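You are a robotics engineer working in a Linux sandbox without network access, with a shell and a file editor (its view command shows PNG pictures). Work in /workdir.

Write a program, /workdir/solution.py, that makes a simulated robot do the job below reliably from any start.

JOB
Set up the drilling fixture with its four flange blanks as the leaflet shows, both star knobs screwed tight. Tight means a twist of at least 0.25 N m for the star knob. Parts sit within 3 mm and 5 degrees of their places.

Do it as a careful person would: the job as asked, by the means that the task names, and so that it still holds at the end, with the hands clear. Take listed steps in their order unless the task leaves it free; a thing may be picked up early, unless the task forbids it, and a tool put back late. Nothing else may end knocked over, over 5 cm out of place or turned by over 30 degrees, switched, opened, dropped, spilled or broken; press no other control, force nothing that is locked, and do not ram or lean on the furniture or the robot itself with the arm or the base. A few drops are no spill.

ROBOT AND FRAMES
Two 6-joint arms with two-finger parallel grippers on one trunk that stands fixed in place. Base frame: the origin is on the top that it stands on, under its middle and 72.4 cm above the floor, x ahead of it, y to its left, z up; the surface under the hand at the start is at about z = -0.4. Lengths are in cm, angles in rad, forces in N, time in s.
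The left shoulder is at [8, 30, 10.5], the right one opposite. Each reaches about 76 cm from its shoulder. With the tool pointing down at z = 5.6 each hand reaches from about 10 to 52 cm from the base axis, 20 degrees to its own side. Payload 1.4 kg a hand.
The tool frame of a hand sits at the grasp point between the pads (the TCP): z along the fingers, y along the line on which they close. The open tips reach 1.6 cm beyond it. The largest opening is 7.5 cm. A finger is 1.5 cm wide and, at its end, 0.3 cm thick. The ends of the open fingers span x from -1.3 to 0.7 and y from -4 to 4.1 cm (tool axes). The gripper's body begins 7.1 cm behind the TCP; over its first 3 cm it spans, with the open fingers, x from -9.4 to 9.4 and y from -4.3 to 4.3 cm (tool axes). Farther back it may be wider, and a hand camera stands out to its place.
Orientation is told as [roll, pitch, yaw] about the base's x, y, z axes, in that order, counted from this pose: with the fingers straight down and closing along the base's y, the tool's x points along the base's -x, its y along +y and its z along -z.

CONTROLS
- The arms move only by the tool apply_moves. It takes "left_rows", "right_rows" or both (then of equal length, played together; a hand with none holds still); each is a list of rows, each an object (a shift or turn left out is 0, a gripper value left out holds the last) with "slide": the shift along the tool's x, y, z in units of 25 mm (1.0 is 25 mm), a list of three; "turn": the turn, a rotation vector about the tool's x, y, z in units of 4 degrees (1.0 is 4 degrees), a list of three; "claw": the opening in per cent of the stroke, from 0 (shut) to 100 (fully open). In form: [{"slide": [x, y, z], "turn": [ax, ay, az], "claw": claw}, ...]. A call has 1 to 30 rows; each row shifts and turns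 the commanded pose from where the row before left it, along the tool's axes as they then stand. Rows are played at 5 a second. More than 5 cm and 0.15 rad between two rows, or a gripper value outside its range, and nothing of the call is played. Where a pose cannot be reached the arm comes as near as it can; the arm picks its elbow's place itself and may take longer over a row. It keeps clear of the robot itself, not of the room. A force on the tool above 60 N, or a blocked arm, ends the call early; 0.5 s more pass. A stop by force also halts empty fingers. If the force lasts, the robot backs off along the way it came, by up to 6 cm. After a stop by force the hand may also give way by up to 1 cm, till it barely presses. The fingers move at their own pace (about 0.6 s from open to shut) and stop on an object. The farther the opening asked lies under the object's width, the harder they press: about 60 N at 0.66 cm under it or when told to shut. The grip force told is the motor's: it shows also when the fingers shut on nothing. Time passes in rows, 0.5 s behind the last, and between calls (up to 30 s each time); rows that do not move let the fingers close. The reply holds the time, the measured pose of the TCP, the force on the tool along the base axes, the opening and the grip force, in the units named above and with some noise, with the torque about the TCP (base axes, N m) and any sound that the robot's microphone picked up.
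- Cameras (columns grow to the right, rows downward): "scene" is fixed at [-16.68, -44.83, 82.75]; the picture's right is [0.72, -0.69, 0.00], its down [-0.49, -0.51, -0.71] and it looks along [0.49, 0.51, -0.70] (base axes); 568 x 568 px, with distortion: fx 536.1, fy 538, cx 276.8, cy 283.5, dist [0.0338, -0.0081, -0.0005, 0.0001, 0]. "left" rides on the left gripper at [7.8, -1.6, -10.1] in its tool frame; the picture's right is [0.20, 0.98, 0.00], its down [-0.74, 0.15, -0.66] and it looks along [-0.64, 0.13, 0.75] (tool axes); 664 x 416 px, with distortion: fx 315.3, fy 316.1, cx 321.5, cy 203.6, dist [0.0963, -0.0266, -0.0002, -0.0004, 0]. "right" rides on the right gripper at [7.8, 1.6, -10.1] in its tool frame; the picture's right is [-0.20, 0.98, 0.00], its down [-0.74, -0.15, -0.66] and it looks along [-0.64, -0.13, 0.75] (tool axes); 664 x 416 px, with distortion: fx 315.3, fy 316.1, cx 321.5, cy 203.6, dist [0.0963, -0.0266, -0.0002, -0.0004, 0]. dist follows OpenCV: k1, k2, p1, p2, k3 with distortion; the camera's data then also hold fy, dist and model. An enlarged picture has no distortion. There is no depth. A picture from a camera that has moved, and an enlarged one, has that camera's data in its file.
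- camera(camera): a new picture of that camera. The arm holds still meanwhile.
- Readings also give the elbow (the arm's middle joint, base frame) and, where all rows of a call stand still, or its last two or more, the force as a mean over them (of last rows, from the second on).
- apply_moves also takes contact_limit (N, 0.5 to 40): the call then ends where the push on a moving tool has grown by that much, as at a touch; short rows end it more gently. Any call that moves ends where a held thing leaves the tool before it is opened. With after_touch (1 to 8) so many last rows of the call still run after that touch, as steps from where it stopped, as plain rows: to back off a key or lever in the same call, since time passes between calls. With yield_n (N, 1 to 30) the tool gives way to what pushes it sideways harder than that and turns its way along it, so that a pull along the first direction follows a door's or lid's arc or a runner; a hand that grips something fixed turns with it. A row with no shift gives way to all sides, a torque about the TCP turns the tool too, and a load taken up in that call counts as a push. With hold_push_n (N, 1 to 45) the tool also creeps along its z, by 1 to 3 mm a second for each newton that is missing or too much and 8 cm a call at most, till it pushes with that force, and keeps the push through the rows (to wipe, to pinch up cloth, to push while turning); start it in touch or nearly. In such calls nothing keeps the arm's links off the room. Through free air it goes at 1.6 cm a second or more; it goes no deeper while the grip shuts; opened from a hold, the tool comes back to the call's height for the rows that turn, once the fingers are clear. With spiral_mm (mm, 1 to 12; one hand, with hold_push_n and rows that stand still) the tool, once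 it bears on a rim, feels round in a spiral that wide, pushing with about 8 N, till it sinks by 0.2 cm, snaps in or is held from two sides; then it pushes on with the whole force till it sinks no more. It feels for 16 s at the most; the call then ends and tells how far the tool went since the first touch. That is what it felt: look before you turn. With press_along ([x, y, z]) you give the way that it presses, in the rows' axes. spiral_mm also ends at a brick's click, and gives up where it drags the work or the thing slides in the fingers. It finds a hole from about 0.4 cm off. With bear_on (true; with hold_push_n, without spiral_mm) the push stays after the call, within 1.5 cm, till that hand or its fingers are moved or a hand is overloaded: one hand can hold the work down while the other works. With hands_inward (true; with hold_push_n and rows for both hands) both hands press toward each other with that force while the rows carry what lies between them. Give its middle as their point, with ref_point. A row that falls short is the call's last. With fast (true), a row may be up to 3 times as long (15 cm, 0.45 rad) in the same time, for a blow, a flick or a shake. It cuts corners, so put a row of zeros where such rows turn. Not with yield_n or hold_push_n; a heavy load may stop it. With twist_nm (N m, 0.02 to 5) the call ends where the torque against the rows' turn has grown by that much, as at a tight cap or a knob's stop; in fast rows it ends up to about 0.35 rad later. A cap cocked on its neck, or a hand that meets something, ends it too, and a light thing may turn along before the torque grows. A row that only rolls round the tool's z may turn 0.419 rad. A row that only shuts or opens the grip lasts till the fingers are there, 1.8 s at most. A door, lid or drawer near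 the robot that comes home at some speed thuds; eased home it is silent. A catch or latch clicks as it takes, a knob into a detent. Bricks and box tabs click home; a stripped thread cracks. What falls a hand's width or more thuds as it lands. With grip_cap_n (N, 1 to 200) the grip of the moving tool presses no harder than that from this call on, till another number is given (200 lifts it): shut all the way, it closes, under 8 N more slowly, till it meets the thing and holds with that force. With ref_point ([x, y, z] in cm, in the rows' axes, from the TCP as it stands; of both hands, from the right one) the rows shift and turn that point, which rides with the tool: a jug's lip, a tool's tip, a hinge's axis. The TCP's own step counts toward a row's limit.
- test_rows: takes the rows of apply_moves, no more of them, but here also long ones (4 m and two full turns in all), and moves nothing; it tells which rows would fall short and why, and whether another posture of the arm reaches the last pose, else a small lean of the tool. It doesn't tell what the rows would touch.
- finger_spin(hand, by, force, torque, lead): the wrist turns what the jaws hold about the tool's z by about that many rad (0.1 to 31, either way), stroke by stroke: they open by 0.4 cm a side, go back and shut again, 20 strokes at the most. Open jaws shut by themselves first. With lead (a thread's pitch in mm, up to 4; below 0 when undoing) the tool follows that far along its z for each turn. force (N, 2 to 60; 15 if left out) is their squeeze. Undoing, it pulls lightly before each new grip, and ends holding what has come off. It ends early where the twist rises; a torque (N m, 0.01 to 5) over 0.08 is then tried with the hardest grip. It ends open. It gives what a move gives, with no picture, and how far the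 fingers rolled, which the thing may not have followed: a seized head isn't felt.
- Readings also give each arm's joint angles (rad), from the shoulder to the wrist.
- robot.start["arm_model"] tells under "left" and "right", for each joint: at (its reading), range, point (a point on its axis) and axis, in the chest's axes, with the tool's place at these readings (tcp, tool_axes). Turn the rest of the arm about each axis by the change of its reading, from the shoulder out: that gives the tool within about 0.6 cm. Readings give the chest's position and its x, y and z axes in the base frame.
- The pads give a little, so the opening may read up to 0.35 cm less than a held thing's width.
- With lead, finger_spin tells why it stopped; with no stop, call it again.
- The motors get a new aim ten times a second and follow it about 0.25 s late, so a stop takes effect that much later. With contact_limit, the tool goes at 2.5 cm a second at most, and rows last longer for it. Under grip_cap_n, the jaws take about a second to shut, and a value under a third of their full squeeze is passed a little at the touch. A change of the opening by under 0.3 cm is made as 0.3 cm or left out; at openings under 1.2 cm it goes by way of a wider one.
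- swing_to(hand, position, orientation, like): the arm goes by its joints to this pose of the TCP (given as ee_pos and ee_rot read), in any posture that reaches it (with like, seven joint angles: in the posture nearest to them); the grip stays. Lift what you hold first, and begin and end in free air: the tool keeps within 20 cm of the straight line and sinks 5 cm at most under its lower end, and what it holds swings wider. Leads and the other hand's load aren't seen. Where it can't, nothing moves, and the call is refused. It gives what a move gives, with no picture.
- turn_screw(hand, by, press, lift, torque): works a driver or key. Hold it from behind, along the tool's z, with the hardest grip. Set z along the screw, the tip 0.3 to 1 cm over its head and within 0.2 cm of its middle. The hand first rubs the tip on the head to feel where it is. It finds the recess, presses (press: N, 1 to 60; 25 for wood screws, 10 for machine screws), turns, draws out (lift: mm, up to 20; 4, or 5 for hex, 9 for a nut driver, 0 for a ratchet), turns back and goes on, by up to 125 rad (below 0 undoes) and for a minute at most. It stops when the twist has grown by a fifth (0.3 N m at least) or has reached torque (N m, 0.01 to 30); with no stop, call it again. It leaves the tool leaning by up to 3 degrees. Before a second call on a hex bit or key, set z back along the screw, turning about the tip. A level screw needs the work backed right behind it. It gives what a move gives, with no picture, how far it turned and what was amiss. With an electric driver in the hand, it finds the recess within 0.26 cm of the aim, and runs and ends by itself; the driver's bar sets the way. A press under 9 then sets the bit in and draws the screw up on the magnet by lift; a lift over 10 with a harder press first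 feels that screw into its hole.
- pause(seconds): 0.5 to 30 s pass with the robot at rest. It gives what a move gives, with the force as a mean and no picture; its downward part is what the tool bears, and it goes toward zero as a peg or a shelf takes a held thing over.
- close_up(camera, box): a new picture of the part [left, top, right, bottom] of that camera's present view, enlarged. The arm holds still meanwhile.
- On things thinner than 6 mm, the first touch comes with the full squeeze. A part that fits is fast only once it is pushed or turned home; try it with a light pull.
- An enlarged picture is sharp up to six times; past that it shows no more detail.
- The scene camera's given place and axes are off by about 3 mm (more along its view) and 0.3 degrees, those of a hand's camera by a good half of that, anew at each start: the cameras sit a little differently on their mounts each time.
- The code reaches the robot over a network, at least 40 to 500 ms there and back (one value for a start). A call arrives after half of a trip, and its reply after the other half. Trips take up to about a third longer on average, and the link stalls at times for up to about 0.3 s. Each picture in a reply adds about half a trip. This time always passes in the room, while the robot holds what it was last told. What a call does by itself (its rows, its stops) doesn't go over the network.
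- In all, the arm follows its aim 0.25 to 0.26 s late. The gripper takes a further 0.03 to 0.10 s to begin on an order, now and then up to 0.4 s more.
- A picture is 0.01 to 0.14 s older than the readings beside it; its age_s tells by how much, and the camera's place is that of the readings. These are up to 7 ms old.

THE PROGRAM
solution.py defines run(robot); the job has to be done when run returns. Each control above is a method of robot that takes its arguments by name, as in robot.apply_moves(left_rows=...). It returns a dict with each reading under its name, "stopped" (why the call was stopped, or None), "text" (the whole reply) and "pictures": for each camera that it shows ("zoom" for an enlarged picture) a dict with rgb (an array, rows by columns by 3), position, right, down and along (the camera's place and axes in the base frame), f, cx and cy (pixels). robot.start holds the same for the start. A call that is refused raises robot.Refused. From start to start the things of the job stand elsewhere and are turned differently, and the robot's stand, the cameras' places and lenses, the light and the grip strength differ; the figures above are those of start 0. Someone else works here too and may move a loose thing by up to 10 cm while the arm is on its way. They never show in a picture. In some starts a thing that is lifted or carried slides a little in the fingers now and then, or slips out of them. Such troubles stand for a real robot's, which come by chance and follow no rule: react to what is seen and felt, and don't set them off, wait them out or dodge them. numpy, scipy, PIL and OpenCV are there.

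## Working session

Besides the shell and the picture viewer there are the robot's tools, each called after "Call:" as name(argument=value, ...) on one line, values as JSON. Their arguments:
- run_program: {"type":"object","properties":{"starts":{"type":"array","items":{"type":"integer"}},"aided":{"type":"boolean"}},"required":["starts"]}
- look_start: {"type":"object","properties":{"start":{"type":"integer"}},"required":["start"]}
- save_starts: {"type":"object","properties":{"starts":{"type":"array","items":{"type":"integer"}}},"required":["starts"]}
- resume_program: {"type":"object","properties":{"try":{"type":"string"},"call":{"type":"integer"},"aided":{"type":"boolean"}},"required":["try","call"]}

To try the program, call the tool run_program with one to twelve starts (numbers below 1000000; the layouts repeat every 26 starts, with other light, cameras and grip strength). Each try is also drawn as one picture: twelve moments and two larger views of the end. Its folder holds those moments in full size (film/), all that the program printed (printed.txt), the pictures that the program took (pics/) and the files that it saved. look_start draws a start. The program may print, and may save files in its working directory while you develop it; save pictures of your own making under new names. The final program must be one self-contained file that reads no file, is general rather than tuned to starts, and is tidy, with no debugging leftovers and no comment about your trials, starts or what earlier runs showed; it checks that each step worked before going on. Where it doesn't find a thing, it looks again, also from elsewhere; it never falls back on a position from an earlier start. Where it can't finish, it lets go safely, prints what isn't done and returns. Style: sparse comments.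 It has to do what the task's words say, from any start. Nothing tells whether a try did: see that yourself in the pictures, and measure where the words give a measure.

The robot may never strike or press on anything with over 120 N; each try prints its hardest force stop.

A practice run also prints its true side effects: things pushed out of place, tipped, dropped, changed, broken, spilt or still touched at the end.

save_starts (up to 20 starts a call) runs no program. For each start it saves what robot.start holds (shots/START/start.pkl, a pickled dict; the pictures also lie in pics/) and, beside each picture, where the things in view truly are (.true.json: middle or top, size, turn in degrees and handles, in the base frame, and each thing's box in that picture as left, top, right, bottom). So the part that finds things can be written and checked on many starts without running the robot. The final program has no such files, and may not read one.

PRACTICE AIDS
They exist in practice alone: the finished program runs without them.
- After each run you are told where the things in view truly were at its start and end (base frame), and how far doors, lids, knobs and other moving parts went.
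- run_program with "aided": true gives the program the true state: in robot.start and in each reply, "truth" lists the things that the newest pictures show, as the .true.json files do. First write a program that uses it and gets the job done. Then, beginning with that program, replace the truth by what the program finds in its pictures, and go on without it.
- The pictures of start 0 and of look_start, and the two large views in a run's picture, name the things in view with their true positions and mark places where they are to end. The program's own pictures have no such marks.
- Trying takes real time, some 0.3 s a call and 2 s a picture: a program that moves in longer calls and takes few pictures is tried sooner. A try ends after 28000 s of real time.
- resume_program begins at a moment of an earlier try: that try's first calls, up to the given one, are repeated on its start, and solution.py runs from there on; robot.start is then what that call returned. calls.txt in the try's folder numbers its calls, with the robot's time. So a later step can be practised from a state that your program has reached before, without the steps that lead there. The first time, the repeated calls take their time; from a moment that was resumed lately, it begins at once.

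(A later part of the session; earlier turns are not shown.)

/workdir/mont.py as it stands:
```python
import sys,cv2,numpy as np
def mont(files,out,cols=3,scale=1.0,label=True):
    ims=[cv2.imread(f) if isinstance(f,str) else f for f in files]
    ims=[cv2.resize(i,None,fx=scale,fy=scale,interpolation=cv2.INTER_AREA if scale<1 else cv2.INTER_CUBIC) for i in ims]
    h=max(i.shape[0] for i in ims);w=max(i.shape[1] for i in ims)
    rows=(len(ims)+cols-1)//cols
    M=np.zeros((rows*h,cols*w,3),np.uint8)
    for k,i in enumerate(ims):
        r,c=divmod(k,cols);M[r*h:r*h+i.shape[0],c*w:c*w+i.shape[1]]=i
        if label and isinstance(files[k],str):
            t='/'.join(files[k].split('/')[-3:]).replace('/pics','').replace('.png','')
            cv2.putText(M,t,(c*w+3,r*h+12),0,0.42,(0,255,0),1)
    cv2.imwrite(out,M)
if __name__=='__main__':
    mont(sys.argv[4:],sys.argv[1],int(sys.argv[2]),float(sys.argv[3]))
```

```bash
cd /workdir && ls && wc -l src/*.py exp/*.py && cat build.py dev.py
```

```text
build.py
cal.pkl
dev.py
exp
lib.py
mont.py
pics
runs
shots
solution.py
src
start0
t_cal.py
t_cal2.py
t_v.py
tab.py
   88 src/10_base.py
   72 src/20_kin.py
  138 src/30_shapes.py
   35 src/35_parts.py
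  154 src/40_view.py
   41 exp/e1.py
   55 exp/e2.py
   48 exp/e3.py
  631 total
import sys,glob
def source(extra=()):
    return ''.join(open(f).read() for f in sorted(glob.glob('/workdir/src/*.py')))+''.join('\n\n'+open(f).read() for f in extra)
if __name__=='__main__':
    open('/workdir/lib.py','w').write(source())
    open('/workdir/solution.py','w').write(source(sys.argv[1:]))
    compile(open('/workdir/solution.py').read(),'solution.py','exec')
import sys;sys.path.insert(0,'/workdir')
from lib import *
from mont import mont
import pickle,time,json,glob,os
np.set_printoptions(precision=3,suppress=True,linewidth=170)
def mkview(p): return View(p['rgb'],p['f'],(p['cx'],p['cy']),camera_pose(p))
def draw(view,items,scale=1,gamma=0.8,col=(0,255,0),text=None):
    im=cv2.resize((255*(view.rgb[...,::-1]/255.)**gamma).astype(np.uint8),None,fx=scale,fy=scale,interpolation=cv2.INTER_CUBIC)
    for it in items:
        _,uv,n=outline(view,it[0],it[1],it[2] if len(it)>2 else ())
        for u in (uv+.5)*scale-.5: cv2.circle(im,tuple(np.round(u*16).astype(int)),12,col,-1,cv2.LINE_AA,4)
    if text: 
        for i,t in enumerate(text.split('\n')): cv2.putText(im,t,(2,11+12*i),0,.4,(0,0,0),3);cv2.putText(im,t,(2,11+12*i),0,.4,(255,255,255),1)
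    return im
```

```bash
cd /workdir && cat src/*.py
```

```text
"""Sets up the drilling fixture as its leaflet shows. Lengths are in cm, angles in rad."""
import itertools

import cv2
import numpy as np
from scipy import ndimage
from scipy.spatial import ConvexHull, cKDTree
from scipy.spatial.transform import Rotation

PI = np.pi
DEG = PI / 180
EX, EY, EZ = np.eye(3)
norm = np.linalg.norm


# ---------------------------------------------------------------- geometry

def unit(v):
    v = np.asarray(v, float)
    return v / np.maximum(norm(v, axis=-1, keepdims=True), 1e-12)


def wrap(angle, period=2 * PI):
    return (angle + period / 2) % period - period / 2


def rot(vector):
    return cv2.Rodrigues(np.asarray(vector, float))[0]


def rotvec(R):
    return Rotation.from_matrix(R).as_rotvec()


def about(axis, angle):
    """Rotation matrices about the coordinate axis 0, 1 or 2 for any array of angles."""
    c, s = np.cos(angle), np.sin(angle)
    i, j = (axis + 1) % 3, (axis + 2) % 3
    R = np.zeros(np.shape(angle) + (3, 3))
    R[..., axis, axis] = 1
    R[..., i, i] = R[..., j, j] = c
    R[..., j, i], R[..., i, j] = s, -s
    return R


def turn_onto(a, b):
    """The smallest rotation that takes direction a to direction b."""
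    axis = np.cross(a, b)
    return rot(unit(axis) * np.arctan2(norm(axis), np.dot(a, b)))


def angle_between(a, b):
    return np.arctan2(norm(np.cross(a, b)), np.dot(a, b))


def frame(p=(0, 0, 0), R=np.eye(3)):
    p = np.asarray(p, float)
    T = np.zeros(np.broadcast_shapes(p.shape[:-1], R.shape[:-2]) + (4, 4))
    T[..., :3, :3], T[..., :3, 3], T[..., 3, 3] = R, p, 1
    return T


def inverse(T):
    R = np.swapaxes(T[..., :3, :3], -1, -2)
    return frame(-(R @ T[..., :3, 3:])[..., 0], R)


def apply(T, points):
    return np.asarray(points, float) @ T[:3, :3].T + T[:3, 3]


def shifted(T, by):
    return frame(T[..., :3, 3] + by, T[..., :3, :3])


def blend(A, B, s):
    R = A[:3, :3] @ rot(s * rotvec(A[:3, :3].T @ B[:3, :3]))
    return frame(A[:3, 3] + s * (B[:3, 3] - A[:3, 3]), R)


def difference(A, B):
    """Shift and turn that lead from pose A to pose B, in A's axes."""
    D = inverse(A) @ B
    return np.r_[D[:3, 3], rotvec(D[:3, :3])]


def nudged(T, step):
    return T @ frame(step[:3], rot(step[3:6]))


# ---------------------------------------------------------------- kinematics

TOOL_DOWN = np.diag([-1.0, 1.0, -1.0])
MOVING_JOINTS = [0, 1, 3, 4, 5, 6]


class Kinematics:
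    """One arm, with joints counted as base yaw, three pitches, wrist swing and wrist roll."""
    SHOULDER, UPPER, FORE, FORE_BEND, WRIST = 2.0, 26.402, 25.223, 0.2402, 7.40
    TCP = np.array([4.41, 0.0, 16.63])

    def __init__(self, model, chest):
        axes = np.array(model['axis'])
        self.base = np.array([*model['point'][0][:2], model['point'][1][2]]) + np.round(chest, 1)
        self.sign = np.array([np.sign(axes[0, 2]), 1, 1, 1, -np.sign(axes[0, 2]), -np.sign(axes[0, 2])])
        self.zero = np.array([0, 0, 0, 0, PI / 2, 0])
        ends = np.array([self.from_reading(end) for end in np.array(model['range']).T])
        self.low, self.high = ends.min(0), ends.max(0)

    def from_reading(self, angles):
        return (np.asarray(angles)[MOVING_JOINTS] - self.zero) * self.sign

    def to_reading(self, q):
        return np.insert(q * self.sign + self.zero, 2, 0.0).tolist()

    def links(self, q):
        """Frames of the upper arm, the forearm, the wrist and the tool."""
        q = np.asarray(q, float)
        yaw = about(2, q[..., 0])
        upper = frame(self.base + self.SHOULDER * yaw[..., 0], yaw @ about(1, q[..., 1]))
        fore = frame(upper[..., :3, 3] + self.UPPER * upper[..., :3, 2],
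                     yaw @ about(1, q[..., 1] + q[..., 2] - self.FORE_BEND))
        wrist = frame(fore[..., :3, 3] + self.FORE * fore[..., :3, 2],
                      yaw @ about(1, q[..., 1:4].sum(-1) - PI))
        R = wrist[..., :3, :3] @ about(0, q[..., 4]) @ about(2, q[..., 5]) @ TOOL_DOWN
        tool = frame(wrist[..., :3, 3] - self.WRIST * wrist[..., :3, 2] + R @ self.TCP, R)
        return upper, fore, wrist, tool

    def tool(self, q):
        return self.links(q)[3]

    def axes(self, q):
        """A point on each joint's axis, and the axis."""
        upper, fore, wrist, tool = self.links(q)
        centre = wrist[:3, 3] - self.WRIST * wrist[:3, 2]
        points = np.array([self.base, upper[:3, 3], fore[:3, 3], wrist[:3, 3], centre, centre])
        return points, np.array([EZ, upper[:3, 1], upper[:3, 1], upper[:3, 1], wrist[:3, 0], -tool[:3, 2]])

    def jacobian(self, q):
        points, axes = self.axes(q)
        return np.hstack([np.cross(axes, self.tool(q)[:3, 3] - points), axes]).T

    def solve(self, T):
        """Joint angles for tool poses, and how far they stay from their limits (below 0: out of reach)."""
        R = T[..., :3, :3]
        w = T[..., :3, 3] - R @ self.TCP - self.base
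        yaw = np.arctan2(w[..., 1], w[..., 0])
        M = about(2, -yaw) @ R @ TOOL_DOWN
        pitch = np.arctan2(M[..., 0, 2], M[..., 2, 2])
        swing = -np.arcsin(np.clip(M[..., 1, 2], -1, 1))
        roll = np.arctan2(M[..., 1, 0], M[..., 1, 1])
        r = np.hypot(w[..., 0], w[..., 1]) - self.SHOULDER + self.WRIST * np.sin(pitch)
        z = w[..., 2] + self.WRIST * np.cos(pitch)
        cosine = (r * r + z * z - self.UPPER ** 2 - self.FORE ** 2) / (2 * self.UPPER * self.FORE)
        bend = np.arccos(np.clip(cosine, -1, 1))
        upper = np.arctan2(r, z) - np.arctan2(self.FORE * np.sin(bend), self.UPPER + self.FORE * np.cos(bend))
        fore = bend + self.FORE_BEND
        q = np.stack([yaw, upper, fore, pitch + PI - upper - fore, swing, roll], -1)
        room = np.minimum(q - self.low, self.high - q).min(-1)
        return q, np.minimum(room, bend - 0.2 - np.maximum(cosine - 1, 0))


# ---------------------------------------------------------------- shapes

def steps(length, spacing, least=1):
    n = max(least, int(round(length / spacing)))
    return (np.arange(n) + 0.5) / n


def circle(radius, z, spacing, at=(0, 0)):
    a = 2 * PI * steps(2 * PI * radius, spacing, 16)
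    out = np.c_[np.cos(a), np.sin(a), 0 * a]
    return out * radius + [*at, z], np.cross(EZ, out)


class Turned:
    """A body of revolution. The profile holds (radius, height) and, at a sharp rim, a third value."""
    CELL = 0.02

    def __init__(self, profile, at=(0, 0)):
        self.at = np.array([*at, 0.0])
        self.profile = np.array([p[:2] for p in profile], float)
        self.rims = [p[:2] for p in profile if len(p) > 2]
        self.corner = np.array([-0.2, self.profile[:, 1].min() - 0.2])
        outline = np.where([[True, False]] & (self.profile == 0), -0.2, self.profile)
        cells = np.round((outline - self.corner) / self.CELL).astype(np.int32)
        grid = cv2.fillPoly(np.zeros(cells.max(0)[::-1] + 4, np.uint8), [cells], 1)
        self.grid = cv2.erode(grid, np.ones((5, 5), np.uint8)) > 0

    def inside(self, p):
        r = np.hypot(p[..., 0] - self.at[0], p[..., 1] - self.at[1])
        i = np.clip((p[..., 2] - self.corner[1]) / self.CELL + 0.5, 0, self.grid.shape[0] - 1).astype(int)
        j = np.clip((r - self.corner[0]) / self.CELL + 0.5, 0, self.grid.shape[1] - 1).astype(int)
        return self.grid[i, j]

    def edges(self, eye, spacing):
        found = [circle(r, z, spacing, self.at[:2]) for r, z in self.rims]
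        eye = eye - self.at
        d = np.diff(self.profile, axis=0)
        way = np.r_[0, np.cumsum(norm(d, axis=1))]
        s = steps(way[-1], spacing) * way[-1]
        r, z = np.interp(s, way, self.profile[:, 0]), np.interp(s, way, self.profile[:, 1])
        dr, dz = d[np.searchsorted(way, s) - 1].T
        cosine = (r + dr / np.maximum(dz, 1e-6) * (eye[2] - z)) / max(np.hypot(*eye[:2]), 1e-6)
        limb = (dz > 1e-3) & (abs(cosine) < 0.97)
        for side in (-1, 1):
            a = np.arctan2(eye[1], eye[0]) + side * np.arccos(cosine[limb])
            out = np.c_[np.cos(a), np.sin(a)]
            found.append((np.c_[out * r[limb, None], z[limb]] + self.at, unit(np.c_[out * dr[limb, None], dz[limb]])))
        return found

    def corners(self):
        return np.vstack([circle(r, z, 9, self.at[:2])[0] for r, z in self.profile])


class Sphere:
    def __init__(self, radius, z):
        self.radius, self.centre = radius, z * EZ

    def inside(self, p):
        return norm(p - self.centre, axis=-1) < self.radius - 0.04

    def edges(self, eye, spacing):
        sine = self.radius / norm(eye - self.centre)
        R = turn_onto(EZ, unit(eye - self.centre))
        p, d = circle(self.radius * np.sqrt(1 - sine ** 2), self.radius * sine, spacing)
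        return [(p @ R.T + self.centre, d @ R.T)]

    def corners(self):
        return np.vstack([circle(self.radius * np.cos(a), self.centre[2] + self.radius * np.sin(a), 9)[0]
                          for a in np.linspace(-PI / 2, PI / 2, 7)])


class Prism:
    """An outline drawn up from one height to another, with round holes (x, y, radius) through it."""
    CELL = 0.04

    def __init__(self, outline, low, high, holes=()):
        self.outline, self.low, self.high, self.holes = np.array(outline, float), low, high, holes
        self.corner = self.outline.min(0) - 0.2
        cells = np.round((self.outline - self.corner) / self.CELL).astype(np.int32)
        grid = cv2.fillPoly(np.zeros(cells.max(0)[::-1] + 4, np.uint8), [cells], 1)
        self.grid = cv2.erode(grid, np.ones((3, 3), np.uint8)) > 0
        self.known = {}

    def inside(self, p):
        cell = np.clip((p[..., :2] - self.corner) / self.CELL + 0.5, 0, np.array(self.grid.shape[::-1]) - 1).astype(int)
        return self.grid[cell[..., 1], cell[..., 0]] & (p[..., 2] > self.low + 0.03) & (p[..., 2] < self.high - 0.03)

    def edges(self, eye, spacing):
        if spacing not in self.known:
            loop = np.vstack([self.outline, self.outline[:1]])
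            d = np.diff(loop, axis=0)
            way = np.r_[0, np.cumsum(norm(d, axis=1))]
            s = steps(way[-1], spacing) * way[-1]
            xy = np.c_[np.interp(s, way, loop[:, 0]), np.interp(s, way, loop[:, 1])]
            along = unit(np.c_[d[np.searchsorted(way, s) - 1], 0 * s])
            self.known[spacing] = [edge for z in (self.low, self.high) for edge in
                                   [(np.c_[xy, z + 0 * s], along)] +
                                   [circle(r, z, spacing / 2, (x, y)) for x, y, r in self.holes]]
        return self.known[spacing]

    def corners(self):
        return np.array([[*p, z] for p in self.outline for z in (self.low, self.high)])


class Solid:
    def __init__(self, *pieces, spacing=0.2):
        self.pieces, self.spacing = pieces, spacing
        corners = np.vstack([piece.corners() for piece in pieces])
        self.hull = corners[ConvexHull(corners).vertices]
        self.middle = (corners.min(0) + corners.max(0)) / 2
        self.reach = norm(corners - self.middle, axis=1).max()

    def inside(self, p):
        return np.any([piece.inside(p) for piece in self.pieces], axis=0)

    def hides(self, points, eye):
        """Which points cannot be seen from the eye; both are given in the solid's own frame."""
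        ray = unit(eye - points)
        nearest = ((self.middle - points) * ray).sum(1)
        half = np.sqrt(np.maximum(self.reach ** 2 - norm(self.middle - points, axis=1) ** 2 + nearest ** 2, 0))
        hidden = (half > 0) & (nearest + half > 0.1)
        near = np.maximum(nearest - half, 0.08)[hidden, None]
        s = near + ((nearest + half)[hidden, None] - near) * np.linspace(0, 1, int(24 + 5 * self.reach)) ** 1.4
        hidden[hidden] = self.inside(points[hidden, None] + s[..., None] * ray[hidden, None]).any(1)
        return hidden

    def edges(self, eye):
        """Points on the edges that show from the eye, and the edges' directions."""
        found = [edge for piece in self.pieces for edge in piece.edges(eye, self.spacing)]
        points, along = np.vstack([e[0] for e in found]), np.vstack([e[1] for e in found])
        shown = ~self.hides(points, eye)
        return points[shown], along[shown]


def rectangle(length, width):
    return np.array([[-1, -1], [1, -1], [1, 1], [-1, 1]]) * [length / 2, width / 2]


def star(tip, valley):
    share = np.array([-0.12, 0.12, 0.3, 0.5, 0.7])
    radii = np.tile([tip, tip, valley + 0.09, valley, valley + 0.09], 8)
    a = ((np.arange(8)[:, None] + share) * PI / 4).ravel()
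    return np.c_[radii * np.cos(a), radii * np.sin(a)]


RIM = 1
SHANK = [(0, 0), (0.4, 0, RIM), (0.59, 0.35), (0.59, 1.4, RIM)]
SOLIDS = {
    'pin': Solid(Turned(SHANK + [(1.55, 1.4, RIM), (1.55, 2.4, RIM), (0.77, 2.4, RIM), (0.77, 3.3),
                                 (0.55, 3.7, RIM), (0, 3.7)])),
    'ball': Solid(Turned(SHANK + [(1.1, 1.4, RIM), (1.1, 2.7, RIM), (0.4, 2.7, RIM), (0.4, 3.6), (0, 3.6)]),
                  Sphere(0.86, 4.34)),
    'puck': Solid(Turned(SHANK + [(1.3, 1.4, RIM), (1.3, 3.82), (1.26, 3.9, RIM), (0, 3.9)])),
    'spring': Solid(Turned([(0.58, 0), (0.87, 0.05, RIM), (0.87, 3.05, RIM), (0.58, 3.05, RIM)]), spacing=0.15),
    'flange': Solid(Turned([(0.8, 0), (2.6, 0.05, RIM), (2.6, 0.9), (2.55, 0.96, RIM), (1.6, 1.0, RIM), (1.6, 2.1),
                            (1.55, 2.16, RIM), (0.8, 2.2, RIM)]), spacing=0.25),
    'washer': Solid(Turned([(0.53, 0), (1.25, 0.04, RIM), (1.25, 0.7), (1.2, 0.76, RIM), (0.58, 0.77, RIM)]),
                    spacing=0.15),
    'knob': Solid(Prism(star(2.03, 1.7), 1.05, 2.37, [(0, 0, 0.58)]),
                  Turned([(0.5, 0), (1.1, 0, RIM), (1.1, 1.05), (0.5, 1.05)]), spacing=0.15),
    'clamp': Solid(Prism(rectangle(12, 2.6), 0.6, 1.9, [(0, 0, 0.57)]), spacing=0.3),
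}

PLATE_SIZE, PLATE_HEIGHT, STUD_HEIGHT = (25, 17), 2.0, 7.1
PIN_HOLES = [(x, y) for x in (-7, 7) for y in (4.5, -4.5)]
BALL_HOLE, PUCK_HOLE = (0, -4.5), (0, 4.5)
HOLES = PIN_HOLES + [BALL_HOLE, PUCK_HOLE]
STUDS = [(-7, 0), (7, 0)]
STUD = Solid(Turned([(0, 0), (0.5, 0, RIM), (0.5, STUD_HEIGHT - 0.3), (0.42, STUD_HEIGHT, RIM), (0, STUD_HEIGHT)]),
             spacing=0.4)
PLATE = Solid(Prism(rectangle(*PLATE_SIZE), -PLATE_HEIGHT, 0, [(x, y, 0.62) for x, y in HOLES]), spacing=0.6)


# ---------------------------------------------------------------- pictures

def camera_pose(picture):
    u, _, vt = np.linalg.svd(np.array([picture['right'], picture['down'], picture['along']], float).T)
    return frame(picture['position'], u @ vt)


def sample(image, uv):
    flat = np.asarray(uv, np.float32).reshape(-1, 2)
    rows = np.zeros((len(flat) // 1024 + 1, 1024, 2), np.float32)
    rows.reshape(-1, 2)[:len(flat)] = flat
    values = cv2.remap(image, rows, None, cv2.INTER_LINEAR).reshape((-1,) + image.shape[2:])
    return values[:len(flat)].reshape(np.shape(uv)[:-1] + image.shape[2:])


class View:
    """A picture without distortion. 'free' marks the pixels that the robot does not cover."""

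    def __init__(self, rgb, f, centre, pose, free=None):
        self.rgb, self.f, self.centre, self.pose = rgb, f, np.array(centre, float), pose
        self.free = np.ones(rgb.shape[:2], np.uint8) if free is None else free
        self.free[:2] = self.free[-2:] = self.free[:, :2] = self.free[:, -2:] = 0
        self._slopes = None

    def pixels(self, local):
        return self.centre + self.f * local[..., :2] / np.maximum(local[..., 2:], 0.5)

    def project(self, points):
        return self.pixels(apply(inverse(self.pose), points))

    def rays(self, uv):
        flat = (np.asarray(uv, float) - self.centre) / self.f
        return np.concatenate([flat, np.ones(flat.shape[:-1] + (1,))], -1) @ self.pose[:3, :3].T

    def on_level(self, uv, z):
        rays = self.rays(uv)
        return self.pose[:3, 3] + rays * (z - self.pose[2, 3]) / np.minimum(rays[..., 2:], -1e-3)

    def shows(self, uv):
        cell = np.clip(np.round(uv), 0, np.array(self.free.shape[::-1]) - 1).astype(int)
        return self.free[cell[..., 1], cell[..., 0]] > 0

    def matrix(self):
        return np.array([[self.f, 0, self.centre[0]], [0, self.f, self.centre[1]], [0, 0, 1]])

    def facing(self, point, radius, scale):
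        """The part round a point as an upright camera aimed at it would see it, at scale pixels a cm."""
        sight = point - self.pose[:3, 3]
        right = unit(np.cross(sight, EZ) + 1e-9 * EX)
        R = np.array([right, np.cross(unit(sight), right), unit(sight)]).T
        half, f = int(radius * scale), scale * norm(sight)
        warp = self.matrix() @ self.pose[:3, :3].T @ R @ np.linalg.inv([[f, 0, half], [0, f, half], [0, 0, 1]])
        over = int(np.clip(self.f / f + 0.7, 1, 4))
        shrink = np.array([[1, 0, (1 - over) / 2], [0, 1, (1 - over) / 2], [0, 0, over]])
        size = 2 * half + 1
        rgb = cv2.warpPerspective(self.rgb, warp @ shrink, (size * over,) * 2,
                                  flags=cv2.WARP_INVERSE_MAP | cv2.INTER_CUBIC, borderMode=cv2.BORDER_REPLICATE)
        free = cv2.warpPerspective(self.free, warp, (size, size), flags=cv2.WARP_INVERSE_MAP | cv2.INTER_NEAREST)
        rgb = cv2.resize(rgb, (size, size), interpolation=cv2.INTER_AREA)
        return View(rgb, f, (half, half), frame(self.pose[:3, 3], R), free)

    def tones(self, blur):
        """Lightness, redness and yellowness on a logarithmic scale."""
        r, g, b = np.log(cv2.GaussianBlur(self.rgb.astype(np.float32), (0, 0), blur) + 25).transpose(2, 0, 1)
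        return np.dstack([(r + g + b) / 3, r - g, (r + g) / 2 - b])

    def slopes(self):
        """Squared edge strength as a vector at twice the edge normal's angle, in units of the grain."""
        if self._slopes is None:
            tones = self.tones(0.9) - 0.6 * self.tones(3.0)
            gx, gy = cv2.Scharr(tones, -1, 1, 0) / 32, cv2.Scharr(tones, -1, 0, 1) / 32
            doubled = np.dstack([(gx * gx - gy * gy).sum(2), 2 * (gx * gy).sum(2)])
            strength = norm(doubled, axis=2)[self.free > 0]
            grain = np.percentile(strength, 35) if len(strength) else 0
            self._slopes = (doubled * self.free[..., None] / (10 * grain + 0.008 ** 2)).astype(np.float32)
        return self._slopes

    def edge_field(self, blur):
        """Like slopes, but with all clear edges equally strong and spread by blur pixels."""
        slopes = self.slopes()
        strength = norm(slopes, axis=2)
        field = slopes / (cv2.dilate(strength, np.ones((5, 5), np.uint8)) * 0.5 + strength * 0.5 + 1)[..., None]
        return cv2.GaussianBlur(field, (0, 0), blur) * np.float32(np.hypot(1, blur))


def outline(view, solid, pose, others=()):
    """The edges of a solid that the view shows: their points, pixels and normals."""
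    eye = view.pose[:3, 3]
    points, along = solid.edges(apply(inverse(pose), eye))
    world = apply(pose, points)
    uv = view.project(world)
    tangent = view.project(apply(pose, points + 0.01 * along)) - uv
    shown = view.shows(uv) & (apply(inverse(view.pose), world)[:, 2] > 3)
    for other, at in others:
        shown[shown] = ~other.hides(apply(inverse(at), world[shown]), apply(inverse(at), eye))
    return points[shown], uv[shown], unit(tangent[shown, ::-1] * [1, -1])


def doubled(normals):
    return np.stack([normals[..., 0] ** 2 - normals[..., 1] ** 2, 2 * normals[..., 0] * normals[..., 1]], -1)


def edges_across(view, uv, normals, span):
    """Along each normal: the offsets of the edges that cross it, and their clearness from 0 to 1."""
    offsets = np.arange(-int(span) - 1, int(span) + 2)
    power = (sample(view.slopes(), uv[:, None] + offsets[:, None] * normals[:, None]) * doubled(normals)[:, None]).sum(2)
    height = np.sqrt(np.maximum(power, 0))
    before, at, after = height[:, :-2], height[:, 1:-1], height[:, 2:]
    peak = (at > before) & (at >= after)
    fine = 0.5 * (after - before) / np.maximum(2 * at - before - after, 1e-6)
    rival = ndimage.maximum_filter1d(at, 9, axis=1)
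    return offsets[1:-1] + fine * peak, peak * at ** 2 / (at ** 2 + 1 + 0.08 * rival ** 2) * 1.08


class Fit:
    def __init__(self, x, spread, score, count):
        self.x, self.spread, self.score, self.count = x, spread, score, count


def fit_edges(scene, sigma, span, start=None, last_width=1.0):
    """Finds the values x that lay the edges of scene(x) on those in its pictures.

    scene(x) lists (view, camera pose, solid, its pose, what may hide it); sigma holds the
    expected size of each value, span the expected error in pixels.
    """
    sigma = np.asarray(sigma, float)
    x = np.zeros(len(sigma)) if start is None else np.array(start, float)
    prior = np.diag(sigma ** -2.0)
    widths = [last_width] * 2
    while widths[0] < span:
        widths.insert(0, widths[0] * 1.7)
    for width in widths:
        varied = [scene(x + 1e-4 * e) for e in np.eye(len(x))]
        rows = []
        for k, (view, camera, solid, pose, others) in enumerate(scene(x)):
            back = view.pose @ inverse(camera)
            points, uv, normals = outline(view, solid, back @ pose, [(s, back @ at) for s, at in others])
            moved = [view.pixels(apply(inverse(v[k][1]) @ v[k][3], points)) - uv for v in varied]
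            rows.append(((np.array(moved) * normals).sum(2).T / 1e-4, *edges_across(view, uv, normals, 2.5 * width + 1)))
        J, offsets, clear = (np.vstack(column) for column in zip(*rows))
        if len(J) < 8:
            return Fit(x, np.diag(sigma ** 2), 0.0, len(J))
        step, each = np.zeros(len(x)), np.arange(len(J))
        for _ in range(4):
            weights = clear * np.exp(-0.5 * ((offsets - (J @ step)[:, None]) / width) ** 2)
            best = weights.argmax(1)
            weight = weights[each, best]
            weighted = J.T * weight / (1.5 * width) ** 2
            information = weighted @ J + prior
            step = np.linalg.solve(information, weighted @ offsets[each, best] - prior @ x)
        x = x + step
    return Fit(x, np.linalg.inv(information), weight.mean(), len(J))
```

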